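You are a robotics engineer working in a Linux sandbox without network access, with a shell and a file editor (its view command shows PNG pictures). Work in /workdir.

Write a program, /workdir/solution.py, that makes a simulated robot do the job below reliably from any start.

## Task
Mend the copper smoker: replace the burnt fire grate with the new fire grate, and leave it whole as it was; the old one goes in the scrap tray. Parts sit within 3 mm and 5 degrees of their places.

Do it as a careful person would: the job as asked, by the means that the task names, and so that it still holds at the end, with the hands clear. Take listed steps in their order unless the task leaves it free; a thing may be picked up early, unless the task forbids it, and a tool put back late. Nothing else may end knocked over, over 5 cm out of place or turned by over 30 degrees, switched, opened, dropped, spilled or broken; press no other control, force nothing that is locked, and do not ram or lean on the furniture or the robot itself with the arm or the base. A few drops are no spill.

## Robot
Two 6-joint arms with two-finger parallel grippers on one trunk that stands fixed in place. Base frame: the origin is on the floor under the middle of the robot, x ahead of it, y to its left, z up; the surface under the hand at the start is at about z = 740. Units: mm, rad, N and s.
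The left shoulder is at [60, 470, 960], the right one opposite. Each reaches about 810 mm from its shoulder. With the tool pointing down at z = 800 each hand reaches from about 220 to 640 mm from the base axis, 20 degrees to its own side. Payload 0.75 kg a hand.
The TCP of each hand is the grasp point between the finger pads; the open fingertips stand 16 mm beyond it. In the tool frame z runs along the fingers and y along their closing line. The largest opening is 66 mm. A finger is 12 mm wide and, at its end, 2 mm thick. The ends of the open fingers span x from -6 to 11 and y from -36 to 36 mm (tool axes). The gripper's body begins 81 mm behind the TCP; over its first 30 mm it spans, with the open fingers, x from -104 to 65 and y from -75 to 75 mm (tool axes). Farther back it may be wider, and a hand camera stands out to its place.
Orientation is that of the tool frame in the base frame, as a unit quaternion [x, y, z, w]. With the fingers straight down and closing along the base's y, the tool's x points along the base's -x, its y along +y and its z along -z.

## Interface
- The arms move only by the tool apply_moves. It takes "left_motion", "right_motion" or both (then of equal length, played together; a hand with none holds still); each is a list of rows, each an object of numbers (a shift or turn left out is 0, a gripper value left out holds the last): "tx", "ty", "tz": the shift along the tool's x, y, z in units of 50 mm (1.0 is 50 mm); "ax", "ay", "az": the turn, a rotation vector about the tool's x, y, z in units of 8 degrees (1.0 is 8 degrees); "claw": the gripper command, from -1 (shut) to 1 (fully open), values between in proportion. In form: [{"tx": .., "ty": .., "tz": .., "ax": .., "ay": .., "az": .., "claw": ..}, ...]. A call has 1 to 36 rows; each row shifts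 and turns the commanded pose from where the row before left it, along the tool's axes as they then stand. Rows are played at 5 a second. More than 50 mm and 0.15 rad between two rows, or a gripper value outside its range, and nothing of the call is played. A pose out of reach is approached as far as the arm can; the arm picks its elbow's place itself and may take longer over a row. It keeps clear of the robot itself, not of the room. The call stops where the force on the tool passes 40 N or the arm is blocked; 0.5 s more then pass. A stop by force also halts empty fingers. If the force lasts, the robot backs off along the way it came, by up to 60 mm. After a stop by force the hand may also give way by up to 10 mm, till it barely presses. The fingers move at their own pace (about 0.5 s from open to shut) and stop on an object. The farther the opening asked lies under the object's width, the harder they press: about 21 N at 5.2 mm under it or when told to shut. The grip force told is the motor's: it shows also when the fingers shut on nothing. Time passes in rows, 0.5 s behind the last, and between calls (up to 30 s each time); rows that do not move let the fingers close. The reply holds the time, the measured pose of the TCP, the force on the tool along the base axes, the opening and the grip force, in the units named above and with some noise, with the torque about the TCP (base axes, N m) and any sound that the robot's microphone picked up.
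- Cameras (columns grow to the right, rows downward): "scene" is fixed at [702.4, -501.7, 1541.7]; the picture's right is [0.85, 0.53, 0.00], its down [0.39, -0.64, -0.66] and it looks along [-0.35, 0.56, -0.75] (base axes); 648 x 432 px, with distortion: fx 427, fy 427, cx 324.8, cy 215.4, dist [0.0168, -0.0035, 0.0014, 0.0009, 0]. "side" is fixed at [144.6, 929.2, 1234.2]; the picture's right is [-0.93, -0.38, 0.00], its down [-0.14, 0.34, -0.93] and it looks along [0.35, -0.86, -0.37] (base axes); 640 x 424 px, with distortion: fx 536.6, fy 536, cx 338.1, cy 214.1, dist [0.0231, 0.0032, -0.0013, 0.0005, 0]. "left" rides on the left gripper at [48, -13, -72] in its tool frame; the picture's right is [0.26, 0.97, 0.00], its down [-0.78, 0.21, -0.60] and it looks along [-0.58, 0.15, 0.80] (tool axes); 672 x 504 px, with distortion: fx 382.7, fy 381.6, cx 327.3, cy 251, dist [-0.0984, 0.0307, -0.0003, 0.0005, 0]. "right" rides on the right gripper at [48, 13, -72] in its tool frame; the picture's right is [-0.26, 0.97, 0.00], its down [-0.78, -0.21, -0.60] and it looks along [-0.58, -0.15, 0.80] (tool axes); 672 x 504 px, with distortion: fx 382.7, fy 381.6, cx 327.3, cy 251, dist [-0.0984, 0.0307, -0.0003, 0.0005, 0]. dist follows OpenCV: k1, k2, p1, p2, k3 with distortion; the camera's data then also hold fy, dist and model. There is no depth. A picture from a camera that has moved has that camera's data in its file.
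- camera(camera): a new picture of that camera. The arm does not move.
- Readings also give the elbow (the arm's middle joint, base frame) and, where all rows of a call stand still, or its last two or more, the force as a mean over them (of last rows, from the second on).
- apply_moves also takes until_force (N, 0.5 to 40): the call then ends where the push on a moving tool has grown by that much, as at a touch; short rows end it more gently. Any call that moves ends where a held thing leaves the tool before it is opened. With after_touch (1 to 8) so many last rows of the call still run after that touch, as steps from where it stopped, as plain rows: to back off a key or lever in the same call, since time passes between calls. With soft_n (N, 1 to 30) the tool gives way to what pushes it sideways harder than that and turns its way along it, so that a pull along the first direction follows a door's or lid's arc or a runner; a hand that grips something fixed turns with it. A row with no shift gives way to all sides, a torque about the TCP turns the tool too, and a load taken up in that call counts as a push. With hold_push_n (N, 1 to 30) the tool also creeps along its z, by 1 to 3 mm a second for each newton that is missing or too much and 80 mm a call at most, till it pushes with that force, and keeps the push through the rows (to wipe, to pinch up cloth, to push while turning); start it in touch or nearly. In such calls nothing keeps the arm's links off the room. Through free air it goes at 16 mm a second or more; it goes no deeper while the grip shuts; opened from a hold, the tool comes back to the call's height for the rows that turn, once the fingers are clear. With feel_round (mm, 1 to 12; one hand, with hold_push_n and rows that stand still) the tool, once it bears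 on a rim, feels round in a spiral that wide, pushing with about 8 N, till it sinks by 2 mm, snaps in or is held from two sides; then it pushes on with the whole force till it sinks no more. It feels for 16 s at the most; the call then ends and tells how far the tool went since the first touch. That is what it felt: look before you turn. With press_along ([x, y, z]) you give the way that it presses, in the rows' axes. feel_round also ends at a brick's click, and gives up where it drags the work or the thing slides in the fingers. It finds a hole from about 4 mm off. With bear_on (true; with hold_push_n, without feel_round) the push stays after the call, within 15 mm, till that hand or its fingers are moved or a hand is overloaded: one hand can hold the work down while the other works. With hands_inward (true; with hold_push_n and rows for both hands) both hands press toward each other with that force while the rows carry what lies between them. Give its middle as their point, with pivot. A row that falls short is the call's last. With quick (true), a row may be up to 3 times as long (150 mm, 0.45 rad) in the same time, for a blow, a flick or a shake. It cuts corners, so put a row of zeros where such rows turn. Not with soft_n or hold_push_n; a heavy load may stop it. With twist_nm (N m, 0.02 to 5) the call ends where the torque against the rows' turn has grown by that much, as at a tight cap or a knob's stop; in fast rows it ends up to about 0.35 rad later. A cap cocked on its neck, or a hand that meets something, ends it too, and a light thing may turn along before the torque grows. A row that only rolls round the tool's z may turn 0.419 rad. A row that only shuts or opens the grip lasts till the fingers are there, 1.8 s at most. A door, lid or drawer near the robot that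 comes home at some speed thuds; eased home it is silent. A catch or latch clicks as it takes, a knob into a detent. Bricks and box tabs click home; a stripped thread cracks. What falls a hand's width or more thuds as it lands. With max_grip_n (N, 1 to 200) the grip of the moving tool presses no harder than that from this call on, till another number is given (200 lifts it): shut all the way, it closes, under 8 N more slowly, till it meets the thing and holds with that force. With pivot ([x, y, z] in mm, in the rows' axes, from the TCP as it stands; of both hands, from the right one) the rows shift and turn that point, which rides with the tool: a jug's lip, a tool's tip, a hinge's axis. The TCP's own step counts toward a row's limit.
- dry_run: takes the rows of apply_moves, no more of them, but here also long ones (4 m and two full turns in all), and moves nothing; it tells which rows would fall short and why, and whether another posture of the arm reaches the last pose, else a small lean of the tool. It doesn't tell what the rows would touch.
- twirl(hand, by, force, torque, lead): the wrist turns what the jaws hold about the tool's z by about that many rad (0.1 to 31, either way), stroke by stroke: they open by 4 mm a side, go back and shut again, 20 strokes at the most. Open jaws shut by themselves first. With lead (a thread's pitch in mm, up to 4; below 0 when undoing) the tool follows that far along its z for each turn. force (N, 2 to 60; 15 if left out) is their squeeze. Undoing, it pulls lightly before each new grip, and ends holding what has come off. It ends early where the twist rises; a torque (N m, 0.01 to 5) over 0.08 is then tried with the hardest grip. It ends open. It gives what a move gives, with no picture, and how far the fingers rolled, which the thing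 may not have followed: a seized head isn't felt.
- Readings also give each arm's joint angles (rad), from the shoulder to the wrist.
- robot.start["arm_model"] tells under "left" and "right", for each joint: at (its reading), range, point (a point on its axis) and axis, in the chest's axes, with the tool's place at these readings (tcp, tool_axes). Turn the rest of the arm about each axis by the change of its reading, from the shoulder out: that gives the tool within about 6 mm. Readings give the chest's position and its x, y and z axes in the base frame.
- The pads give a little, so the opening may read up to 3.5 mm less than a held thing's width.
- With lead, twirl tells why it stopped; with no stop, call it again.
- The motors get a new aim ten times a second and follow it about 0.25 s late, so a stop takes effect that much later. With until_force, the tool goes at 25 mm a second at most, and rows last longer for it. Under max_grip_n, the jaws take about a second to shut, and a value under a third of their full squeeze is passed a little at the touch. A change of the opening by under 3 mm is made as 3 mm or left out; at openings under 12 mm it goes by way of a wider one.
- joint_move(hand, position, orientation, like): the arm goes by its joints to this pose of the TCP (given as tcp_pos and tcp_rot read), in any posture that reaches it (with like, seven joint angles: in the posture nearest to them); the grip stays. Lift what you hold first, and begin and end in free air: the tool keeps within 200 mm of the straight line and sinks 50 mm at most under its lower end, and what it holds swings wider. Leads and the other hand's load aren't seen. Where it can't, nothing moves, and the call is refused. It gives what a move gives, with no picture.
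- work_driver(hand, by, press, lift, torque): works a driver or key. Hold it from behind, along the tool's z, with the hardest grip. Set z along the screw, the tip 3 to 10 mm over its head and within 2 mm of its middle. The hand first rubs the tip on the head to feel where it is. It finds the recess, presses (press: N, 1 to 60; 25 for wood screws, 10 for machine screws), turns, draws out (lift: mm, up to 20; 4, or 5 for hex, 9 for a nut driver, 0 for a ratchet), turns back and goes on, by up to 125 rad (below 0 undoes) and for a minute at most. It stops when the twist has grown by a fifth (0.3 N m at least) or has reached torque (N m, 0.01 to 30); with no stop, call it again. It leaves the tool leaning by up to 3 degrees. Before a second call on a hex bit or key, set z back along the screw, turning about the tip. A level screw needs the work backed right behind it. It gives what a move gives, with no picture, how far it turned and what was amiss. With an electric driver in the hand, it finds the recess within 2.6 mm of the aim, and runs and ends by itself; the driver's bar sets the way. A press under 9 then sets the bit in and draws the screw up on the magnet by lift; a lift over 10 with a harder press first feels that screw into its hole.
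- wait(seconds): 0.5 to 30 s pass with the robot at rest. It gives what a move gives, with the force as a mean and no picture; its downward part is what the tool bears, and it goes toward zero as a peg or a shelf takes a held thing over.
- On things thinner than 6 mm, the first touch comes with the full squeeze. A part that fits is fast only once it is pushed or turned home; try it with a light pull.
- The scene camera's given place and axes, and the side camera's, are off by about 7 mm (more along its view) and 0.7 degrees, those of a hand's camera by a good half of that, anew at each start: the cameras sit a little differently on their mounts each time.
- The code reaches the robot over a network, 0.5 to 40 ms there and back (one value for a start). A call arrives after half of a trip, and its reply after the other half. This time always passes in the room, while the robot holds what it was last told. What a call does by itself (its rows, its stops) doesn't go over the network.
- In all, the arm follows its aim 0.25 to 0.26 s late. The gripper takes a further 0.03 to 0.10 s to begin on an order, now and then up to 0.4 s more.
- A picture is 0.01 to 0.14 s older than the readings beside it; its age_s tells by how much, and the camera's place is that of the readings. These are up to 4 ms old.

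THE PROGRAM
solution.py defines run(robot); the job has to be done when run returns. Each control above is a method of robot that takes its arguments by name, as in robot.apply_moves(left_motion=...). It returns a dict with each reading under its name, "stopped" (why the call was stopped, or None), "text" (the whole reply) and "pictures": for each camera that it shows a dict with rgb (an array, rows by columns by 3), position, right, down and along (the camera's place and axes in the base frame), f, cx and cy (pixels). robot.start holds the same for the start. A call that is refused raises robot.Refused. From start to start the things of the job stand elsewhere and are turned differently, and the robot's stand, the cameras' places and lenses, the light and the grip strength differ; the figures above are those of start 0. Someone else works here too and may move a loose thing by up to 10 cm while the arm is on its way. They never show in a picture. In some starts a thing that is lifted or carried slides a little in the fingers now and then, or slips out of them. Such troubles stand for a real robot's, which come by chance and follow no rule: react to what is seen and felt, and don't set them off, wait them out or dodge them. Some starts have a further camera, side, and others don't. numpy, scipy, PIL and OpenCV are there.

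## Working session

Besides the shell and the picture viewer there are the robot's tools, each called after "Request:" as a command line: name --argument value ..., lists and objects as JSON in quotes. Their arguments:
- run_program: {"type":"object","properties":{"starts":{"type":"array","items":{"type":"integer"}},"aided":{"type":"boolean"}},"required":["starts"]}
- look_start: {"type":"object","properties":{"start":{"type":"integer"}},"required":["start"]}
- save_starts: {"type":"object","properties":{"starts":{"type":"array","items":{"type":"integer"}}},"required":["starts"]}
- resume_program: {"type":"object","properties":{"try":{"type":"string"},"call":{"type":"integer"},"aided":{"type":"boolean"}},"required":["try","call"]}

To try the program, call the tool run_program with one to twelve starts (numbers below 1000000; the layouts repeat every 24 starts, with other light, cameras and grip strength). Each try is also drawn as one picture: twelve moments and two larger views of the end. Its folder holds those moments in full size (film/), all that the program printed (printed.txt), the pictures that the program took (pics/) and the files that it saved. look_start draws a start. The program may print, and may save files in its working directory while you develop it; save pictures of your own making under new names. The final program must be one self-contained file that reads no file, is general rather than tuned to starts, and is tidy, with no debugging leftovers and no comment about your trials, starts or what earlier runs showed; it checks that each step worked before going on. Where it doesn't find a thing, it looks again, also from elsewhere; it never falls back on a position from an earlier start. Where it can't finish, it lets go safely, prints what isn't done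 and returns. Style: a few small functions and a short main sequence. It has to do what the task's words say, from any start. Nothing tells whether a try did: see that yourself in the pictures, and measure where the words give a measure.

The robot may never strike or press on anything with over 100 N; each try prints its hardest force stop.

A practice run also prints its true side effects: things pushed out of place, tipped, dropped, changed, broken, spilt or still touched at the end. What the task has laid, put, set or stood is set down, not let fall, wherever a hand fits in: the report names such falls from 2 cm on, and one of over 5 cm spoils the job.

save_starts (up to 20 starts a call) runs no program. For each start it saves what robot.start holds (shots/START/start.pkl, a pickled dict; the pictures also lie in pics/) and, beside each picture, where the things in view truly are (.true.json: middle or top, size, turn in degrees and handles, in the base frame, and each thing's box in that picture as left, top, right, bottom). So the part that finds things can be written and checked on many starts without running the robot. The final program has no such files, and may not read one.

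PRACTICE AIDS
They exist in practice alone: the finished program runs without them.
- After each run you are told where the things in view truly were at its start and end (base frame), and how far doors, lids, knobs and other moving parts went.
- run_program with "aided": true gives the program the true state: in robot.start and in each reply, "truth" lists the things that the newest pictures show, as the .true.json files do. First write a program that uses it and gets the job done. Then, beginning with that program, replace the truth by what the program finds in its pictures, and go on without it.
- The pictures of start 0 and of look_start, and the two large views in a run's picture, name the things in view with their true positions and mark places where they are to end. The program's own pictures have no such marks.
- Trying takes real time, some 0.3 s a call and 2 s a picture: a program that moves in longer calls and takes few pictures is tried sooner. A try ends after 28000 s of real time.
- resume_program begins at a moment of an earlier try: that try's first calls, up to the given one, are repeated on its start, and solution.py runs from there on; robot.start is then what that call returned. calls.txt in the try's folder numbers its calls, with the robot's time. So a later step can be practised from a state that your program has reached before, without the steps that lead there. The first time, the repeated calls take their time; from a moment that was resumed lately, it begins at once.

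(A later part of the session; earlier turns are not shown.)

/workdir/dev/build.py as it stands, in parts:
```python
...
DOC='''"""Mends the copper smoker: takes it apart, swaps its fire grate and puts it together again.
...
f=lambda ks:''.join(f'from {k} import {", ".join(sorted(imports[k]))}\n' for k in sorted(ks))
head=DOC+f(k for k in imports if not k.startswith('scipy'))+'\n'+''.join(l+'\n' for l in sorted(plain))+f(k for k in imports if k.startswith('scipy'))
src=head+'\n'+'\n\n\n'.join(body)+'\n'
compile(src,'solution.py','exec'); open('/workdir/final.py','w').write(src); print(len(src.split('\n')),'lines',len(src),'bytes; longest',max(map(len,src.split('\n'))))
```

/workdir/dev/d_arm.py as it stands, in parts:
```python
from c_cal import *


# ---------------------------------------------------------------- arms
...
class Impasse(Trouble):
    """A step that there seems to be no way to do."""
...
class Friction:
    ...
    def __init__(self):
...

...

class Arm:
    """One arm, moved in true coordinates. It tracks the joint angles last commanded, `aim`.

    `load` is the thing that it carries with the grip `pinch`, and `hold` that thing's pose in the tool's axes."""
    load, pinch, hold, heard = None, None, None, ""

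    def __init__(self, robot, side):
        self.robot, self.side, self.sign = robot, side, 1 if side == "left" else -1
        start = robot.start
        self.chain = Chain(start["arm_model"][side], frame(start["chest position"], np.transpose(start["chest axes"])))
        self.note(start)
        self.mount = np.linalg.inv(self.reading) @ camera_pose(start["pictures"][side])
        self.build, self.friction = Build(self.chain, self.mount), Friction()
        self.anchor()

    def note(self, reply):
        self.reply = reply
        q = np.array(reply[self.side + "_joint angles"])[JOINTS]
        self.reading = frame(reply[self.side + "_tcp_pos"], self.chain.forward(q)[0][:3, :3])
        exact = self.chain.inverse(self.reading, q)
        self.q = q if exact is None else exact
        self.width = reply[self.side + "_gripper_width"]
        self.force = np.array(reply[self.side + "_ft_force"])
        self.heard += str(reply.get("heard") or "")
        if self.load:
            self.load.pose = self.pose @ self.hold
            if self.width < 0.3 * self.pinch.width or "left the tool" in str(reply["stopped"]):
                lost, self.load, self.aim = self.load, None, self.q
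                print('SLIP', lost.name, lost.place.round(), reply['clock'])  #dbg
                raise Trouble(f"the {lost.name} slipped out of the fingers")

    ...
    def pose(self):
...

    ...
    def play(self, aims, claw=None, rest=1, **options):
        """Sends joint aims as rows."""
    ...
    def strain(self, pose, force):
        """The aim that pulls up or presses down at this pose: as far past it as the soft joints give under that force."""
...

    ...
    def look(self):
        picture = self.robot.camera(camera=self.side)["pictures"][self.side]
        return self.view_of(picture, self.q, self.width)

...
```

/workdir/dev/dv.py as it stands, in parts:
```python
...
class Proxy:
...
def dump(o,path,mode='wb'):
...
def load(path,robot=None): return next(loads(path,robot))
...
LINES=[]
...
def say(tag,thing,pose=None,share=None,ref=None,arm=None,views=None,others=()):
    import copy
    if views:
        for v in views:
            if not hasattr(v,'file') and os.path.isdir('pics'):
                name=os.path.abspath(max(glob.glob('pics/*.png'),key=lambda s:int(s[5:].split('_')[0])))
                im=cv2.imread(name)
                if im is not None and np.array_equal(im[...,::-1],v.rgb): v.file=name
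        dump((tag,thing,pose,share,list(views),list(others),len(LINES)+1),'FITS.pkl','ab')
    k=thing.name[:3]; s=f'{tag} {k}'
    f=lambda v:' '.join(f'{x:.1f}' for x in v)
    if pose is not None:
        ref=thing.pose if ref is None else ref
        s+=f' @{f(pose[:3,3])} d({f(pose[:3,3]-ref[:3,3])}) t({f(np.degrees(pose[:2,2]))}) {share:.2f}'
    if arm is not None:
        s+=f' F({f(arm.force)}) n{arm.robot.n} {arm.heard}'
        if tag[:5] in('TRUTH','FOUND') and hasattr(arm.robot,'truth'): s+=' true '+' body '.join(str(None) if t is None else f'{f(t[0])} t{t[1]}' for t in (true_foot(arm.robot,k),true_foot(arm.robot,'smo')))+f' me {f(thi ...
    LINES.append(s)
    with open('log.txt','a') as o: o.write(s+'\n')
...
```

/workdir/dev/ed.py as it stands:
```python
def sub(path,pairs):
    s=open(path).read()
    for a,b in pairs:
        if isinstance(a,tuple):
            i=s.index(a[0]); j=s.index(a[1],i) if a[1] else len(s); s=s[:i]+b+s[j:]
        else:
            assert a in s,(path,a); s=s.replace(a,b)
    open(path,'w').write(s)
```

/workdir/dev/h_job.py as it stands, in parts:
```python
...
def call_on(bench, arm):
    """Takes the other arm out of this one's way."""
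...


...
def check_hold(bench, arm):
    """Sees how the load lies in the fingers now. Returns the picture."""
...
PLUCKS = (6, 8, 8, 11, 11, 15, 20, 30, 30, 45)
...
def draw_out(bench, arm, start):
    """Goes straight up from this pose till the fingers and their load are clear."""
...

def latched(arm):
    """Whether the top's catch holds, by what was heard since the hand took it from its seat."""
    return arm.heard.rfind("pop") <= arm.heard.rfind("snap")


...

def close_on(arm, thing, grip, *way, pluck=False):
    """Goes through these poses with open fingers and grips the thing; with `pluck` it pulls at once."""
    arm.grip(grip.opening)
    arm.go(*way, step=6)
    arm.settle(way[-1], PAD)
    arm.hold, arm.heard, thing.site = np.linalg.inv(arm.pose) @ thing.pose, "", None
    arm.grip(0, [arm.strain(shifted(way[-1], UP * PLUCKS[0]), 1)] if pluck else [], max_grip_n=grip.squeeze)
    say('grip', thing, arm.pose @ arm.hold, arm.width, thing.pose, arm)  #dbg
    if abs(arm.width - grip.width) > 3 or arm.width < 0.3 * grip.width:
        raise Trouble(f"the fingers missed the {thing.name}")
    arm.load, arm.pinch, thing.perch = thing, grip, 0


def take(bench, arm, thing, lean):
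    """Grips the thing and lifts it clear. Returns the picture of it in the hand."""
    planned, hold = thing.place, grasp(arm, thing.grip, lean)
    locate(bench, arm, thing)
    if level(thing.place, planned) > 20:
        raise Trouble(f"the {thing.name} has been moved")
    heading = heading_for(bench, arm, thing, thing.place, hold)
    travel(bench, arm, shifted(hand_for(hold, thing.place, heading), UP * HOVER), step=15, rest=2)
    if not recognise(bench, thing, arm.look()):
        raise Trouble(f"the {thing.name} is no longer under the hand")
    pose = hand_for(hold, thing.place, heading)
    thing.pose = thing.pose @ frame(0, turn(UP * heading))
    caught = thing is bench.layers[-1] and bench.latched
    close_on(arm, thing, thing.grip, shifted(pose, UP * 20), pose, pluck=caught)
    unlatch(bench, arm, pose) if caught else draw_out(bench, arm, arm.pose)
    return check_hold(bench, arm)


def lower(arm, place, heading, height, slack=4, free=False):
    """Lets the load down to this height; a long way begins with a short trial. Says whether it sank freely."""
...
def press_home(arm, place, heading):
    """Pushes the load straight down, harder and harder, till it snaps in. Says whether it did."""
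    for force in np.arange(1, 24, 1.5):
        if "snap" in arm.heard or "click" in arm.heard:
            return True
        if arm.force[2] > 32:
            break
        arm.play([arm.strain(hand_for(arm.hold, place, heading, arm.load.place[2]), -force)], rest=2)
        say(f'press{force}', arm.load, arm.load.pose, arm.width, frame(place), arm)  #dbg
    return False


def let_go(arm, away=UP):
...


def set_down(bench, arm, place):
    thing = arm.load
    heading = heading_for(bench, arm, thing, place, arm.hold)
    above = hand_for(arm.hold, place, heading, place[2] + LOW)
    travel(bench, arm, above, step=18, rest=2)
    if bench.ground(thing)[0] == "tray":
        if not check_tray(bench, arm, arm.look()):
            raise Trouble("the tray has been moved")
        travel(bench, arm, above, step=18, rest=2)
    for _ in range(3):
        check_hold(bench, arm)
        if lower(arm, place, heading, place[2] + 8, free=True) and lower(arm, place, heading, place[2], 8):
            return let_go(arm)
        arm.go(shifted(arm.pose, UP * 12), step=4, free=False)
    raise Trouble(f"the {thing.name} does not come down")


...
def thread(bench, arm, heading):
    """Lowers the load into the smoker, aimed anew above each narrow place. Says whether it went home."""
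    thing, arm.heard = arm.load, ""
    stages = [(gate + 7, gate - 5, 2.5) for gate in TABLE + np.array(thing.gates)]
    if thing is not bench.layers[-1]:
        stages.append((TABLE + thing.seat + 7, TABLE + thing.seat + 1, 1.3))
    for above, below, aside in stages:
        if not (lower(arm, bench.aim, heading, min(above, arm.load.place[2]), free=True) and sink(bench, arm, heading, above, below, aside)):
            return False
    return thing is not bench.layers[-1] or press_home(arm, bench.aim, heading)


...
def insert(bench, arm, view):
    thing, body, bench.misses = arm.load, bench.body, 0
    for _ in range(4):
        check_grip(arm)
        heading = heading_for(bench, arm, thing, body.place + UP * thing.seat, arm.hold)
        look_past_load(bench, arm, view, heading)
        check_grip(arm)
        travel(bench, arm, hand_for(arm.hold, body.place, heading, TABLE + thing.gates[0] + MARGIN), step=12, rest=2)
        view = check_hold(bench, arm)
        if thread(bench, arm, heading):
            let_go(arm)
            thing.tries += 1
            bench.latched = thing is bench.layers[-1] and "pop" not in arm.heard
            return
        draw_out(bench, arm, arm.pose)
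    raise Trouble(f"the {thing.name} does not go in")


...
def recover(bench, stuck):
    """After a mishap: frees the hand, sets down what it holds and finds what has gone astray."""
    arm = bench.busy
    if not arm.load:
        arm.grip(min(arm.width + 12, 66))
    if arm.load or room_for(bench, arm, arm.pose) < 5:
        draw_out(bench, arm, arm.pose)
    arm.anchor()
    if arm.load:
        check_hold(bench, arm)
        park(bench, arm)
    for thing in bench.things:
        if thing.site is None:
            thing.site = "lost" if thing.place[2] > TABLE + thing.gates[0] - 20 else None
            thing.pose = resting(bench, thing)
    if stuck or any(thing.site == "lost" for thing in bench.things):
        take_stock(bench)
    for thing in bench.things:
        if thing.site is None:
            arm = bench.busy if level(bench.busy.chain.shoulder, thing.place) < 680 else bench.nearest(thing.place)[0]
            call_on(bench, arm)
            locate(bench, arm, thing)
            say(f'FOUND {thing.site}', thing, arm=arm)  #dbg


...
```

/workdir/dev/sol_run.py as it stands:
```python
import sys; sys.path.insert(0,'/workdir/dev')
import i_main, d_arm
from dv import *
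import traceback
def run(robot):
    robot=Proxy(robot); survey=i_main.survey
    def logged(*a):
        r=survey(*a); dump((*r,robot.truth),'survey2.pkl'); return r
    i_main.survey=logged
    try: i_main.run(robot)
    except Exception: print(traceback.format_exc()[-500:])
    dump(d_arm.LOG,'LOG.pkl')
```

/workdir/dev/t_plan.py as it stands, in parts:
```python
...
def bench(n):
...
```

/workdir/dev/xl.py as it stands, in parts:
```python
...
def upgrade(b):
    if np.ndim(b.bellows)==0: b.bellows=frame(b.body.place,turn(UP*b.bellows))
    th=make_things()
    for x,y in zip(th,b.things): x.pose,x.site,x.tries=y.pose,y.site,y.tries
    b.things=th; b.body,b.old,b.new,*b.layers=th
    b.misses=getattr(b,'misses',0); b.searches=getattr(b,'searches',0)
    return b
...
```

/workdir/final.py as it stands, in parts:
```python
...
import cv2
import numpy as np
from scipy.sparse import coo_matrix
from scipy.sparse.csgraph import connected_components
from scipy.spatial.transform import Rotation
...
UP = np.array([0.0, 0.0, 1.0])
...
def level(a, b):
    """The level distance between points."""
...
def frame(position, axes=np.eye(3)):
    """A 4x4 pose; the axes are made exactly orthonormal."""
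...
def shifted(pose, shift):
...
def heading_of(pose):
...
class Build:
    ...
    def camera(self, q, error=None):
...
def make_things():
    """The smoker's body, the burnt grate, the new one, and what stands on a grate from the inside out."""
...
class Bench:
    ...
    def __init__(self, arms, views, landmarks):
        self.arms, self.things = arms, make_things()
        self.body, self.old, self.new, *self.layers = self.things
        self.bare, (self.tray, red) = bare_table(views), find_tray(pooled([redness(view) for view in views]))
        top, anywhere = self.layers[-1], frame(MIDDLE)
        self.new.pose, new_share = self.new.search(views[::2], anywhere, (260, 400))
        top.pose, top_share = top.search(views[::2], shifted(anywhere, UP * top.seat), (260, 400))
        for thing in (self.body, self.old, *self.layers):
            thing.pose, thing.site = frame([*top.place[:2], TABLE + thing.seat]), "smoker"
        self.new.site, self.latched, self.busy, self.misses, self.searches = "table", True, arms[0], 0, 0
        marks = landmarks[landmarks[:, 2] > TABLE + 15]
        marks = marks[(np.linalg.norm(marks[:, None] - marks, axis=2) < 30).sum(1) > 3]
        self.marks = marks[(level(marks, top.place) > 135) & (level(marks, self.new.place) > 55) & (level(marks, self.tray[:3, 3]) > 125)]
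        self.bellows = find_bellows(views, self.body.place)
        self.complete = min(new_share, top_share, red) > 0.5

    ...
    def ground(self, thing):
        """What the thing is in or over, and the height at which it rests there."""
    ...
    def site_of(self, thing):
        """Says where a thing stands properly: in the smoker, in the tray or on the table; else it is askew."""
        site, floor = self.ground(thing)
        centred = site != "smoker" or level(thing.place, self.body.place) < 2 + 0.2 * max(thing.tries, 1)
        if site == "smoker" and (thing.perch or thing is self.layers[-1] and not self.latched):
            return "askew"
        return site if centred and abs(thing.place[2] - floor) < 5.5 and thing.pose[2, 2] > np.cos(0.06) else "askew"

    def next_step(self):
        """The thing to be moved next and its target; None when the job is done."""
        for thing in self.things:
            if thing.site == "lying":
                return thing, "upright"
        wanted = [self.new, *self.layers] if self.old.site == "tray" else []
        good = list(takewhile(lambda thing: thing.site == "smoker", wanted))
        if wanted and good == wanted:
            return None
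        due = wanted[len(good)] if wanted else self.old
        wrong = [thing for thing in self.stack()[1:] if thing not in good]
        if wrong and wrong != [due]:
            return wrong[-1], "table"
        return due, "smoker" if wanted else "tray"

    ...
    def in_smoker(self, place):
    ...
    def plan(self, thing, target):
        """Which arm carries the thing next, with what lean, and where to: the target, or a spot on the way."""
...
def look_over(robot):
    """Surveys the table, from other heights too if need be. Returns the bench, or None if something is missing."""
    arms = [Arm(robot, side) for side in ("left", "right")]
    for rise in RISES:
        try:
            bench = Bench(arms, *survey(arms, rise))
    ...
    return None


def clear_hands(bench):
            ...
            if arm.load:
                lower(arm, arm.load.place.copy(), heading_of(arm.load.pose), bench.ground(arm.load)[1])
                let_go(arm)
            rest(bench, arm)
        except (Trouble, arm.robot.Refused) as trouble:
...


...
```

```bash
cd /workdir && cat > /tmp/e.py <<'E'
from ed import sub
sub('/workdir/dev/d_arm.py',[
('class Arm:\n','''class Ear:
    """Follows the catch of the smoker's top by its sounds: it pops when it opens and snaps when it takes."""
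    latched = True

    def hear(self, reply):
        for sound in re.findall("pop|snap|click", str(reply.get("heard"))):
            self.latched = sound != "pop"
        return reply


class Arm:
'''),
('    load, pinch, hold, heard = None, None, None, ""','    load, pinch, hold = None, None, None'),
('    def __init__(self, robot, side):\n        self.robot, self.side, self.sign = robot, side, 1 if side == "left" else -1','    def __init__(self, robot, side, ear):\n        self.robot, self.side, self.ear, self.sign = robot, side, ear, 1 if side == "left" else -1'),
('        self.reply = reply\n','        self.reply = self.ear.hear(reply)\n'),
('        self.heard += str(reply.get("heard") or "")\n',''),
('        picture = self.robot.camera(camera=self.side)["pictures"][self.side]\n        return','        picture = self.ear.hear(self.robot.camera(camera=self.side))["pictures"][self.side]\n        return'),
('import numpy as np\n','import numpy as np\nimport re\n') if 'import numpy as np\n' in open('/workdir/dev/d_arm.py').read() else ('from c_cal import *\n','from c_cal import *\nimport re\n'),
])
sub('/workdir/dev/g_plan.py',[
('self.new.site, self.latched, self.busy, self.misses, self.searches = "table", True, arms[0], 0, 0','self.new.site, self.busy, self.misses, self.searches = "table", arms[0], 0, 0'),
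('        self.arms, self.things = arms, make_things()','        self.arms, self.ear, self.things = arms, arms[0].ear, make_things()'),
('not self.latched','not self.ear.latched'),
])
sub('/workdir/dev/h_job.py',[
(('def latched(arm):','def close_on('),'''def lift_top(bench, arm, start):
    """Plucks the top off its catch, gently at first, since the smoker is light, and lifts it clear.

    The catch takes again if the top lingers on its seat, so every try ends pulling."""
    for up in PLUCKS[1:]:
        if bench.ear.latched:
            down = np.append(np.arange(arm.pose[2, 3] - start[2, 3], 3, -4)[1:], [3, 3])
            aims = [arm.strain(shifted(start, UP * height), -0.1) for height in down]
            arm.play([*aims, arm.strain(shifted(start, UP * up), 1)], quick=True)
            say(f'pull{up}', arm.load, arm.pose, arm.width, start, arm)  #dbg
    if not bench.ear.latched:
        draw_out(bench, arm, start)
    if bench.ear.latched:
        raise Impasse("the funnel top does not come off")


'''),
('arm.hold, arm.heard, thing.site = np.linalg.inv(arm.pose) @ thing.pose, "", None','arm.hold, thing.site = np.linalg.inv(arm.pose) @ thing.pose, None'),
(('    caught = thing is bench.layers[-1] and bench.latched','    return check_hold(bench, arm)\n\n\ndef lower'),'''    if thing is bench.layers[-1] and bench.in_smoker(thing.place):
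        close_on(arm, thing, thing.grip, shifted(pose, UP * 20), pose, pluck=True)
        lift_top(bench, arm, pose)
    else:
        close_on(arm, thing, thing.grip, shifted(pose, UP * 20), pose)
        draw_out(bench, arm, arm.pose)
'''),
('''        if "snap" in arm.heard or "click" in arm.heard:
            return True
        if arm.force[2] > 32:
            break
''','''        if arm.ear.latched or arm.force[2] > 32:
            break
'''),
('''frame(place), arm)  #dbg
    return False
''','''frame(place), arm)  #dbg
    return arm.ear.latched
'''),
('    thing, arm.heard = arm.load, ""\n','    thing = arm.load\n'),
('            bench.latched = thing is bench.layers[-1] and "pop" not in arm.heard\n',''),
('def set_down(bench, arm, place):','''def leave(bench, arm):
    """Lets the load straight down onto what is under it."""
    lower(arm, arm.load.place.copy(), heading_of(arm.load.pose), bench.ground(arm.load)[1])
    let_go(arm)


def set_down(bench, arm, place):'''),
('''    arm = bench.busy
    if not arm.load:
''','''    arm = bench.busy
    if arm.load is bench.layers[-1] and bench.ear.latched:
        leave(bench, arm)
    if not arm.load:
'''),
])
sub('/workdir/dev/i_main.py',[
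('''                lower(arm, arm.load.place.copy(), heading_of(arm.load.pose), bench.ground(arm.load)[1])
                let_go(arm)
''','''                leave(bench, arm)
'''),
('    arms = [Arm(robot, side) for side in ("left", "right")]','    ear = Ear()\n    arms = [Arm(robot, side, ear) for side in ("left", "right")]'),
])
sub('/workdir/dev/dv.py',[("n{arm.robot.n} {arm.heard}'","n{arm.robot.n} {arm.reply.get(\"heard\") or \"\"}'")])
sub('/workdir/dev/xl.py',[("    b.misses=getattr","    if not hasattr(b,'ear'):\n        b.ear=Ear(); b.ear.latched=b.latched\n        for a in b.arms: a.ear=b.ear\n    b.misses=getattr")])
E
./py /tmp/e.py; head -8 dev/d_arm.py; grep -n "heard\|latched" dev/[a-i]_*.py dev/mock.py dev/t_plan.py; python3 dev/build.py; sed -n 1,20p final.py
cat > solution.py <<'E'
import sys; sys.path.insert(0,'/workdir/dev')
from i_main import *
from dv import *
import h_job, d_arm, traceback
def run(robot):
    robot=Proxy(robot)
    b=look_over(robot); top=b.layers[-1]
    close=h_job.close_on
    def c2(arm,thing,grip,*way,**k):
        dump((robot.n,robot.truth,(b,way)),f'ck{robot.n}.pkl'); close(arm,thing,grip,*way,**k)
    h_job.close_on=c2
    arm,lean,place=b.plan(top,'table'); call_on(b,arm)
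    try: take(b,arm,top,lean)
    except Exception: print(traceback.format_exc()[-500:])
    for l in LINES:
        if l[:4] in('grip','pull','hold'): print(l)
E
```

```text
from c_cal import *
import re


# ---------------------------------------------------------------- arms

LOG = []  #dbg
STRETCHED = 0.42
dev/d_arm.py:56:    latched = True
dev/d_arm.py:59:        for sound in re.findall("pop|snap|click", str(reply.get("heard"))):
dev/d_arm.py:60:            self.latched = sound != "pop"
dev/g_plan.py:89:        if site == "smoker" and (thing.perch or thing is self.layers[-1] and not self.ear.latched):
dev/h_job.py:203:        if bench.ear.latched:
dev/h_job.py:208:    if not bench.ear.latched:
dev/h_job.py:210:    if bench.ear.latched:
dev/h_job.py:262:        if arm.ear.latched or arm.force[2] > 32:
dev/h_job.py:266:    return arm.ear.latched
dev/h_job.py:418:    if arm.load is bench.layers[-1] and bench.ear.latched:
dev/t_plan.py:33:        if th is b.layers[-1]: b.latched=b.in_smoker(goal)
1711 lines 86789 bytes; longest 150
"""Mends the copper smoker: takes it apart, swaps its fire grate and puts it together again.

Both hands first look over the table; the pictures calibrate the arms and show where things are.
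Then one part after the other is found again, gripped, carried, set down and checked by a new picture.
The next move always follows from where the parts are seen to be, so mishaps are made good on the way.
"""
from collections import Counter, namedtuple
from copy import copy
from functools import lru_cache, partial
from itertools import combinations, compress, islice, product, takewhile

import cv2
import numpy as np
import re
from scipy.sparse import coo_matrix
from scipy.sparse.csgraph import connected_components
from scipy.spatial.transform import Rotation

TABLE = 740.0
UP = np.array([0.0, 0.0, 1.0])
```

Request:
run_program --starts '[83,90,49,52,69,76]' --aided true

```text
start 83: the program ran to its end; ended at 160 s after 65 calls; force stops 0; side effects: cs funnel is still touched; picture: runs/074_start83/film.png
truly, at the start (base frame, mm): copper smoker middle [468.0, 89.0, 807.0], turned -23.0 degrees; new fire grate middle [460.0, -55.0, 810.0], turned -13.0 degrees; smoker funnel top middle [437.0, 102.0, 905.0], turned -23.0 degrees; scrap tray top [414.0, -223.0, 744.0], turned -75.0 degrees; scrap tray middle [414.0, -223.0, 757.0], turned -75.0 degrees
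truly, at the end (base frame, mm): copper smoker middle [468.0, 89.0, 807.0], turned -23.0 degrees; new fire grate middle [460.0, -55.0, 810.0], turned -13.0 degrees; steel fire liner middle [437.0, 102.0, 820.0], turned -23.0 degrees; fuel cartridge middle [437.0, 102.0, 829.0], turned -23.0 degrees; spark screen middle [437.0, 102.0, 898.0], turned -23.0 degrees; smoker funnel top middle [438.0, 102.0, 981.0], turned -22.0 degrees; scrap tray top [414.0, -223.0, 744.0], turned -75.0 degrees; scrap tray middle [414.0, -223.0, 757.0], turned -75.0 degrees
grip fun @437.1 97.2 858.8 d(0.7 -0.7 10.2) t(-0.2 0.3) 24.50 F(-6.0 6.1 -6.8) n62 pop
hold fun @437.2 98.0 924.8 d(-0.0 0.1 -0.2) t(0.1 0.1) 0.57 F(-5.9 5.8 -3.7) n65

start 90: the program ran to its end; ended at 159 s after 65 calls; force stops 0; side effects: cs funnel is still touched; picture: runs/074_start90/film.png
truly, at the start (base frame, mm): copper smoker middle [444.0, 216.0, 807.0], turned -26.0 degrees; new fire grate middle [597.0, 40.0, 810.0], turned 45.0 degrees; smoker funnel top middle [413.0, 230.0, 905.0], turned -26.0 degrees; scrap tray top [411.0, -15.0, 744.0], turned -169.0 degrees; scrap tray middle [411.0, -15.0, 757.0], turned -169.0 degrees
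truly, at the end (base frame, mm): copper smoker middle [443.0, 216.0, 807.0], turned -26.0 degrees; new fire grate middle [597.0, 40.0, 810.0], turned 45.0 degrees; steel fire liner middle [413.0, 230.0, 820.0], turned -26.0 degrees; fuel cartridge middle [413.0, 230.0, 829.0], turned -25.0 degrees; spark screen middle [413.0, 230.0, 898.0], turned -25.0 degrees; smoker funnel top middle [414.0, 229.0, 974.0], turned -25.0 degrees; scrap tray top [411.0, -15.0, 744.0], turned -169.0 degrees; scrap tray middle [411.0, -15.0, 757.0], turned -169.0 degrees; smoker leaflet middle [721.0, 345.0, 873.0], turned -109.0 degrees
grip fun @415.5 229.5 853.8 d(-1.0 0.9 4.4) t(0.3 -0.3) 24.50 F(-4.2 1.0 -6.9) n62 pop
hold fun @415.7 227.8 918.6 d(-0.1 -0.7 -0.3) t(0.9 -0.4) 0.62 F(-1.5 -0.6 -8.5) n65

start 49: the program ran to its end; ended at 161 s after 67 calls; force stops 0; side effects: cs funnel is still touched; picture: runs/074_start49/film.png
truly, at the start (base frame, mm): copper smoker middle [465.0, 276.0, 807.0], turned -37.0 degrees; new fire grate middle [363.0, 82.0, 810.0], turned 118.0 degrees; smoker funnel top middle [438.0, 296.0, 905.0], turned -37.0 degrees; scrap tray top [488.0, -165.0, 744.0], turned -54.0 degrees; scrap tray middle [488.0, -165.0, 757.0], turned -54.0 degrees; smoker leaflet middle [684.0, 472.0, 873.0], turned -89.0 degrees
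truly, at the end (base frame, mm): copper smoker middle [464.0, 277.0, 807.0], turned -37.0 degrees; new fire grate middle [363.0, 82.0, 810.0], turned 118.0 degrees; steel fire liner middle [437.0, 297.0, 820.0], turned -37.0 degrees; fuel cartridge middle [437.0, 297.0, 829.0], turned -37.0 degrees; spark screen middle [437.0, 297.0, 898.0], turned -37.0 degrees; smoker funnel top middle [436.0, 297.0, 978.0], turned -37.0 degrees; scrap tray top [488.0, -165.0, 744.0], turned -54.0 degrees; smoker leaflet middle [684.0, 472.0, 873.0], turned -89.0 degrees; scrap tray middle [488.0, -165.0, 757.0], turned -54.0 degrees
grip fun @436.8 294.9 852.7 d(-1.6 1.6 4.1) t(0.3 -0.5) 24.40 F(-0.4 0.1 -6.2) n64 pop
hold fun @435.5 294.8 921.5 d(0.7 -0.0 -0.4) t(0.8 -0.7) 0.64 F(0.6 0.4 -6.9) n67

start 52: the program ran to its end; ended at 159 s after 64 calls; force stops 0; side effects: cs funnel is still touched; picture: runs/074_start52/film.png
truly, at the start (base frame, mm): copper smoker middle [406.0, 158.0, 807.0], turned 0.0 degrees; new fire grate middle [424.0, -2.0, 810.0], turned 3.0 degrees; spark screen middle [373.0, 158.0, 898.0], turned 0.0 degrees; smoker funnel top middle [373.0, 158.0, 905.0], turned 0.0 degrees; scrap tray top [433.0, -273.0, 744.0], turned -98.0 degrees; scrap tray middle [433.0, -273.0, 757.0], turned -98.0 degrees
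truly, at the end (base frame, mm): copper smoker middle [402.0, 160.0, 807.0], turned 1.0 degrees; new fire grate middle [424.0, -2.0, 810.0], turned 3.0 degrees; steel fire liner middle [367.0, 160.0, 820.0], turned 0.0 degrees; fuel cartridge middle [368.0, 160.0, 829.0], turned 0.0 degrees; spark screen middle [368.0, 160.0, 898.0], turned 0.0 degrees; smoker funnel top middle [372.0, 157.0, 977.0], turned 0.0 degrees; scrap tray top [433.0, -273.0, 744.0], turned -98.0 degrees; scrap tray middle [433.0, -273.0, 757.0], turned -98.0 degrees
grip fun @377.4 160.1 848.8 d(-2.2 2.6 1.2) t(0.4 -0.5) 24.10 F(-4.2 3.5 -11.1) n60 
pull8 fun @378.9 154.3 962.8 d(-0.6 0.8 5.2) t(-0.5 0.5) 24.10 F(1.1 -3.0 -3.9) n61 pop
hold fun @377.7 157.2 919.4 d(-0.8 -0.5 0.2) t(1.4 -0.6) 0.57 F(0.6 -1.2 -6.7) n64

start 69: the program ran to its end; ended at 159 s after 65 calls; force stops 0; side effects: cs funnel is still touched; picture: runs/074_start69/film.png
truly, at the start (base frame, mm): copper smoker middle [453.0, 227.0, 807.0], turned 10.0 degrees; new fire grate middle [481.0, 65.0, 810.0], turned 37.0 degrees; smoker funnel top middle [419.0, 221.0, 905.0], turned 10.0 degrees; scrap tray top [395.0, -151.0, 744.0], turned -124.0 degrees; scrap tray middle [395.0, -151.0, 757.0], turned -124.0 degrees
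truly, at the end (base frame, mm): copper smoker middle [447.0, 228.0, 808.0], turned 9.0 degrees; new fire grate middle [481.0, 65.0, 810.0], turned 37.0 degrees; steel fire liner middle [414.0, 223.0, 820.0], turned 9.0 degrees; fuel cartridge middle [414.0, 223.0, 829.0], turned 9.0 degrees; spark screen middle [414.0, 223.0, 898.0], turned 9.0 degrees; smoker funnel top middle [419.0, 222.0, 975.0], turned 9.0 degrees; scrap tray top [395.0, -151.0, 744.0], turned -124.0 degrees; smoker leaflet middle [731.0, 448.0, 873.0], turned -91.0 degrees; scrap tray middle [395.0, -151.0, 757.0], turned -124.0 degrees
grip fun @416.1 222.2 850.2 d(-4.0 2.3 2.5) t(1.0 -0.6) 24.30 F(-7.3 4.9 -11.9) n61 
pull8 fun @419.3 217.4 960.0 d(-1.4 1.5 2.3) t(-0.9 0.4) 24.30 F(-2.6 0.5 -7.0) n62 pop
hold fun @418.2 221.2 916.8 d(0.1 0.4 -0.3) t(1.7 -0.1) 0.62 F(0.8 -0.9 -6.5) n65

start 76: the program ran to its end; ended at 159 s after 66 calls; force stops 0; side effects: cs funnel is still touched; picture: runs/074_start76/film.png
truly, at the start (base frame, mm): copper smoker middle [406.0, 158.0, 807.0], turned 0.0 degrees; new fire grate middle [424.0, -2.0, 810.0], turned 3.0 degrees; spark screen middle [373.0, 158.0, 898.0], turned 0.0 degrees; smoker funnel top middle [373.0, 158.0, 905.0], turned 0.0 degrees; scrap tray top [433.0, -273.0, 744.0], turned -98.0 degrees; scrap tray middle [433.0, -273.0, 757.0], turned -98.0 degrees
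truly, at the end (base frame, mm): copper smoker middle [401.0, 161.0, 807.0], turned 1.0 degrees; new fire grate middle [424.0, -2.0, 810.0], turned 3.0 degrees; steel fire liner middle [367.0, 161.0, 820.0], turned 0.0 degrees; fuel cartridge middle [367.0, 161.0, 829.0], turned 0.0 degrees; spark screen middle [367.0, 161.0, 898.0], turned 0.0 degrees; smoker funnel top middle [371.0, 159.0, 977.0], turned 0.0 degrees; scrap tray top [433.0, -273.0, 744.0], turned -98.0 degrees; scrap tray middle [433.0, -273.0, 757.0], turned -98.0 degrees
grip fun @377.3 160.4 851.5 d(-2.5 3.0 3.9) t(0.6 -0.6) 24.50 F(-2.3 1.5 -7.0) n63 pop
hold fun @376.7 158.3 919.7 d(-1.5 -1.3 -0.5) t(1.5 -0.4) 0.57 F(0.5 -0.6 -6.0) n66
```

```bash
cd /workdir && for s in 67 68 69 70 71; do grep '^press' runs/062_start$s/log.txt | awk '{print $5, $NF}' | sed 's/n[0-9]*//' | tr '\n' ';'; echo; done; sed -i 's/^PLUCKS = .*/PLUCKS = (9, 10, 12, 12, 15, 20, 30, 30, 45)/' dev/h_job.py; grep -n "import\|Arm(" dev/mock.py dev/t_plan.py; sed -n 25,40p dev/t_plan.py
```

```text
853.4 ;849.5 ;848.2 sap;
852.1 ;848.4 ;847.7 sap;
852.0 ;848.4 ;848.0 ;847.1 sap;
854.9 ;852.5 ;850.2 ;849.0 sap;
850.0 ;849.7 ;848.6 sap;
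dev/mock.py:2:import pickle
dev/mock.py:3:from d_arm import *
dev/mock.py:13:    arms=Arm(m,'left'),Arm(m,'right')
dev/t_plan.py:1:import sys,time,glob
dev/t_plan.py:2:from g_plan import *
dev/t_plan.py:3:from dv import *
dev/t_plan.py:4:from mock import mock_arms
                if a is not arm: travel(b,a,a.around(300,12,1090))
            g=hand_for(hold,th.place,h0); travel(b,arm,shifted(g,UP*HOVER)); arm.go(g)
            arm.load,arm.hold=th,hold
            arm.go(shifted(g,UP*(th.gates[0]-th.seat+15 if th.site=='smoker' else LOW)))
            g=hand_for(hold,goal,h1); arm.path=[]; travel(b,arm,shifted(g,UP*(th.gates[0]-th.seat+15 if b.in_smoker(goal) else LOW)))
            out+=f'^{max((arm.chain.forward(q)[0]@arm.hold)[2,3] for q in arm.path)-740:.0f}'
            arm.go(g); arm.load=None; arm.go(shifted(g,UP*HOVER))
        out+=' '; th.pose=frame(goal)
        if th is b.layers[-1]: b.latched=b.in_smoker(goal)
        th.site=b.site_of(th)
        if im is not None:
            cv2.circle(im,px(goal),int(th.radius/2),(0,255,0) if arm.side=='left' else (0,0,255),1)
            if level(goal,b.body.place)>5: cv2.putText(im,th.name[:3],(px(goal)[0]-12,px(goal)[1]+4),0,.4,(255,0,0))
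    except Trouble as e: out+=' TROUBLE '+str(e)
    return False,out
if __name__=='__main__':
```

```bash
cd /workdir && cat > /tmp/e.py <<'E'
from ed import sub
sub('/workdir/dev/g_plan.py',[
(('        centred = site != "smoker" or','    def next_step'),'''        if site == "smoker" and thing is self.layers[-1]:
            return site if self.ear.latched else "askew"
        centred = site != "smoker" or level(thing.place, self.body.place) < 2 + 0.2 * max(thing.tries, 1) and not thing.perch
        return site if centred and abs(thing.place[2] - floor) < 5.5 and thing.pose[2, 2] > np.cos(0.06) else "askew"

''')])
sub('/workdir/dev/mock.py',[("arms=Arm(m,'left'),Arm(m,'right')","ear=Ear(); arms=Arm(m,'left',ear),Arm(m,'right',ear)")])
sub('/workdir/dev/t_plan.py',[("b.latched=","b.ear.latched=")])
sub('/workdir/dev/build.py',[("head=DOC+f(k for k in imports if not k.startswith('scipy'))+'\\n'+''.join(l+'\\n' for l in sorted(plain))","head=DOC+'import re\\n'+f(k for k in imports if not k.startswith('scipy'))+'\\n'+''.join(l+'\\n' for l in sorted(plain-{'import re'}))")])
E
./py /tmp/e.py; python3 dev/build.py; sed -n 5,18p final.py; cp dev/sol_run.py solution.py
```

```text
1711 lines 86795 bytes; longest 150
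The next move always follows from where the parts are seen to be, so mishaps are made good on the way.
"""
import re
from collections import Counter, namedtuple
from copy import copy
from functools import lru_cache, partial
from itertools import combinations, compress, islice, product, takewhile

import cv2
import numpy as np
from scipy.sparse import coo_matrix
from scipy.sparse.csgraph import connected_components
from scipy.spatial.transform import Rotation
```

Request:
run_program --starts '[91,92,93,94,95,96,97,98]'

```text
start 91: the program ran to its end; ended at 705 s after 364 calls; force stops 0; side effects: none; picture: runs/075_start91/film.png
truly, at the start (base frame, mm): copper smoker middle [375.0, 137.0, 807.0], turned 21.0 degrees; new fire grate middle [370.0, 0.0, 810.0], turned -89.0 degrees; spark screen middle [344.0, 125.0, 898.0], turned 21.0 degrees; smoker funnel top middle [344.0, 125.0, 905.0], turned 21.0 degrees; scrap tray top [399.0, -235.0, 744.0], turned -103.0 degrees; scrap tray middle [399.0, -235.0, 757.0], turned -103.0 degrees
truly, at the end (base frame, mm): copper smoker middle [362.0, 136.0, 807.0], turned 21.0 degrees; fuel cartridge middle [331.0, 124.0, 829.0], turned 19.0 degrees; spark screen middle [331.0, 124.0, 898.0], turned 20.0 degrees; smoker funnel top middle [331.0, 124.0, 905.0], turned 21.0 degrees; burnt fire grate middle [401.0, -238.0, 814.0], turned -28.0 degrees; scrap tray top [399.0, -235.0, 744.0], turned -103.0 degrees; scrap tray middle [399.0, -235.0, 757.0], turned -103.0 degrees; smoker leaflet middle [667.0, 268.0, 873.0], turned -90.0 degrees
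Mishap: the new grate is no longer under the hand
Mishap: the new grate has been moved
Done: the smoker is whole, with its new grate, and the burnt one is in the tray.

start 92: the program ran to its end; ended at 761 s after 408 calls; force stops 0; side effects: none; picture: runs/075_start92/film.png
truly, at the start (base frame, mm): copper smoker middle [439.0, 83.0, 807.0], turned -39.0 degrees; new fire grate middle [612.0, -31.0, 810.0], turned -99.0 degrees; smoker funnel top middle [413.0, 104.0, 905.0], turned -39.0 degrees; scrap tray top [513.0, -348.0, 744.0], turned -73.0 degrees; scrap tray middle [513.0, -348.0, 757.0], turned -73.0 degrees
truly, at the end (base frame, mm): copper smoker middle [437.0, 86.0, 807.0], turned -40.0 degrees; new fire grate middle [411.0, 108.0, 814.0], turned -49.0 degrees; fuel cartridge middle [414.0, 106.0, 829.0], turned -38.0 degrees; spark screen middle [412.0, 107.0, 898.0], turned -38.0 degrees; smoker funnel top middle [412.0, 107.0, 905.0], turned -39.0 degrees; burnt fire grate middle [514.0, -348.0, 814.0], turned -115.0 degrees; scrap tray top [513.0, -348.0, 744.0], turned -73.0 degrees; scrap tray middle [513.0, -348.0, 757.0], turned -73.0 degrees; smoker leaflet middle [686.0, 291.0, 873.0], turned -85.0 degrees
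Done: the smoker is whole, with its new grate, and the burnt one is in the tray.

start 93: the program ran to its end; ended at 799 s after 427 calls; force stops 0; side effects: none; picture: runs/075_start93/film.png
truly, at the start (base frame, mm): copper smoker middle [453.0, 227.0, 807.0], turned 10.0 degrees; new fire grate middle [481.0, 65.0, 810.0], turned 37.0 degrees; smoker funnel top middle [419.0, 221.0, 905.0], turned 10.0 degrees; scrap tray top [395.0, -151.0, 744.0], turned -124.0 degrees; scrap tray middle [395.0, -151.0, 757.0], turned -124.0 degrees
truly, at the end (base frame, mm): copper smoker middle [444.0, 228.0, 807.0], turned 11.0 degrees; new fire grate middle [412.0, 222.0, 814.0], turned 40.0 degrees; fuel cartridge middle [410.0, 222.0, 829.0], turned 9.0 degrees; spark screen middle [412.0, 223.0, 898.0], turned 10.0 degrees; smoker funnel top middle [411.0, 222.0, 905.0], turned 10.0 degrees; burnt fire grate middle [399.0, -152.0, 814.0], turned -46.0 degrees; scrap tray top [395.0, -151.0, 744.0], turned -124.0 degrees; scrap tray middle [395.0, -151.0, 757.0], turned -124.0 degrees
  !! 64 stopped in row 33 (left hand): the held thing left the tool; the commanded pose is now the measured one {'heard': 'thud'} []
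SLIP funnel top [421. 485. 843.] 163.7
Mishap: the funnel top slipped out of the fingers
Mishap: the new grate has slid too far in the fingers
Done: the smoker is whole, with its new grate, and the burnt one is in the tray.

start 94: the program ran to its end; ended at 785 s after 401 calls; force stops 0; side effects: none; picture: runs/075_start94/film.png
truly, at the start (base frame, mm): copper smoker middle [318.0, 121.0, 807.0], turned -75.0 degrees; new fire grate middle [558.0, -11.0, 810.0], turned -88.0 degrees; fuel cartridge middle [309.0, 153.0, 829.0], turned -75.0 degrees; spark screen middle [309.0, 153.0, 898.0], turned -75.0 degrees; smoker funnel top middle [309.0, 153.0, 905.0], turned -75.0 degrees; scrap tray top [365.0, -189.0, 744.0], turned 74.0 degrees; scrap tray middle [365.0, -189.0, 757.0], turned 74.0 degrees; smoker leaflet middle [527.0, 346.0, 873.0], turned -94.0 degrees; dry lavender tin middle [690.0, -200.0, 790.0], turned -102.0 degrees
truly, at the end (base frame, mm): copper smoker middle [318.0, 122.0, 807.0], turned -75.0 degrees; new fire grate middle [310.0, 155.0, 814.0], turned -45.0 degrees; fuel cartridge middle [310.0, 154.0, 829.0], turned -71.0 degrees; spark screen middle [310.0, 154.0, 898.0], turned -67.0 degrees; smoker funnel top middle [309.0, 154.0, 905.0], turned -81.0 degrees; burnt fire grate middle [366.0, -191.0, 814.0], turned -115.0 degrees; scrap tray top [365.0, -189.0, 744.0], turned 74.0 degrees; smoker leaflet middle [527.0, 346.0, 873.0], turned -94.0 degrees; scrap tray middle [365.0, -189.0, 757.0], turned 74.0 degrees
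Done: the smoker is whole, with its new grate, and the burnt one is in the tray.

start 95: the program ran to its end; ended at 1136 s after 613 calls; force stops 0; side effects: none; picture: runs/075_start95/film.png
truly, at the start (base frame, mm): copper smoker middle [425.0, 55.0, 807.0], turned 5.0 degrees; new fire grate middle [434.0, -157.0, 810.0], turned -68.0 degrees; smoker funnel top middle [391.0, 52.0, 905.0], turned 5.0 degrees; scrap tray top [458.0, -358.0, 744.0], turned -80.0 degrees
truly, at the end (base frame, mm): copper smoker middle [418.0, 54.0, 807.0], turned 4.0 degrees; new fire grate middle [384.0, 53.0, 814.0], turned 125.0 degrees; fuel cartridge middle [385.0, 53.0, 829.0], turned -6.0 degrees; spark screen middle [384.0, 52.0, 898.0], turned -3.0 degrees; smoker funnel top middle [385.0, 52.0, 905.0], turned 8.0 degrees; burnt fire grate middle [464.0, -358.0, 814.0], turned -60.0 degrees; scrap tray top [458.0, -358.0, 744.0], turned -80.0 degrees; scrap tray middle [458.0, -358.0, 757.0], turned -80.0 degrees; smoker leaflet middle [672.0, 369.0, 873.0], turned -102.0 degrees
  !! 110 stopped in row 11 (left hand): the held thing left the tool; the commanded pose is now the measured one {} []
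SLIP fuel cartridge [386.  58. 819.] 243.2
Mishap: the fuel cartridge slipped out of the fingers
SLIP new grate [258.  -8. 776.] 479.4
Mishap: the new grate slipped out of the fingers
Mishap: the new grate is not where it was
  !! 332 stopped in row 8 (right hand): the held thing left the tool; the commanded pose is now the measured one {} []
SLIP new grate [ 322. -170.  783.] 707.9
Mishap: the new grate slipped out of the fingers
Done: the smoker is whole, with its new grate, and the burnt one is in the tray.

start 96: the program ran to its end; ended at 754 s after 408 calls; force stops 0; side effects: none; picture: runs/075_start96/film.png
truly, at the start (base frame, mm): copper smoker middle [449.0, 131.0, 807.0], turned -14.0 degrees; new fire grate middle [640.0, 37.0, 810.0], turned -177.0 degrees; smoker funnel top middle [417.0, 139.0, 905.0], turned -14.0 degrees; scrap tray top [436.0, -190.0, 744.0], turned -81.0 degrees; scrap tray middle [436.0, -190.0, 757.0], turned -81.0 degrees
truly, at the end (base frame, mm): copper smoker middle [448.0, 131.0, 807.0], turned -13.0 degrees; new fire grate middle [415.0, 140.0, 814.0], turned -171.0 degrees; fuel cartridge middle [414.0, 139.0, 829.0], turned -13.0 degrees; spark screen middle [416.0, 139.0, 898.0], turned -14.0 degrees; smoker funnel top middle [415.0, 139.0, 905.0], turned -13.0 degrees; burnt fire grate middle [439.0, -189.0, 814.0], turned -52.0 degrees; scrap tray top [436.0, -190.0, 744.0], turned -81.0 degrees; smoker leaflet middle [669.0, 363.0, 873.0], turned -88.0 degrees; scrap tray middle [436.0, -190.0, 757.0], turned -81.0 degrees
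Done: the smoker is whole, with its new grate, and the burnt one is in the tray.

start 97: the program ran to its end; ended at 688 s after 365 calls; force stops 0; side effects: none; picture: runs/075_start97/film.png
truly, at the start (base frame, mm): copper smoker middle [465.0, 276.0, 807.0], turned -37.0 degrees; new fire grate middle [363.0, 82.0, 810.0], turned 118.0 degrees; spark screen middle [438.0, 296.0, 898.0], turned -37.0 degrees; smoker funnel top middle [438.0, 296.0, 905.0], turned -37.0 degrees; scrap tray top [488.0, -165.0, 744.0], turned -54.0 degrees; scrap tray middle [488.0, -165.0, 757.0], turned -54.0 degrees; smoker leaflet middle [684.0, 472.0, 873.0], turned -89.0 degrees
truly, at the end (base frame, mm): copper smoker middle [456.0, 282.0, 807.0], turned -37.0 degrees; new fire grate middle [428.0, 303.0, 814.0], turned 145.0 degrees; fuel cartridge middle [429.0, 302.0, 829.0], turned -37.0 degrees; spark screen middle [429.0, 303.0, 898.0], turned -35.0 degrees; smoker funnel top middle [429.0, 302.0, 905.0], turned -32.0 degrees; burnt fire grate middle [489.0, -167.0, 814.0], turned -109.0 degrees; scrap tray top [488.0, -165.0, 744.0], turned -54.0 degrees; smoker leaflet middle [684.0, 472.0, 873.0], turned -89.0 degrees; scrap tray middle [488.0, -165.0, 757.0], turned -54.0 degrees
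  !! 130 stopped in row 29 (left hand): the held thing left the tool; the commanded pose is now the measured one {} []
SLIP liner [517. 485. 784.] 292.7
Mishap: the liner slipped out of the fingers
Mishap: the spark screen has been moved
Done: the smoker is whole, with its new grate, and the burnt one is in the tray.

start 98: the program ran to its end; ended at 692 s after 373 calls; force stops 0; side effects: none; picture: runs/075_start98/film.png
truly, at the start (base frame, mm): copper smoker middle [356.0, 168.0, 807.0], turned 46.0 degrees; new fire grate middle [577.0, 206.0, 810.0], turned -117.0 degrees; spark screen middle [333.0, 144.0, 898.0], turned 46.0 degrees; smoker funnel top middle [333.0, 144.0, 905.0], turned 46.0 degrees; scrap tray top [384.0, -132.0, 744.0], turned -77.0 degrees; scrap tray middle [384.0, -132.0, 757.0], turned -77.0 degrees
truly, at the end (base frame, mm): copper smoker middle [351.0, 169.0, 807.0], turned 47.0 degrees; new fire grate middle [327.0, 144.0, 814.0], turned -141.0 degrees; fuel cartridge middle [329.0, 144.0, 829.0], turned 48.0 degrees; spark screen middle [328.0, 145.0, 898.0], turned 51.0 degrees; smoker funnel top middle [328.0, 144.0, 905.0], turned 46.0 degrees; burnt fire grate middle [387.0, -130.0, 814.0], turned 13.0 degrees; scrap tray top [384.0, -132.0, 744.0], turned -77.0 degrees; smoker leaflet middle [612.0, 604.0, 873.0], turned -83.0 degrees; scrap tray middle [384.0, -132.0, 757.0], turned -77.0 degrees
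Done: the smoker is whole, with its new grate, and the burnt one is in the tray.
```

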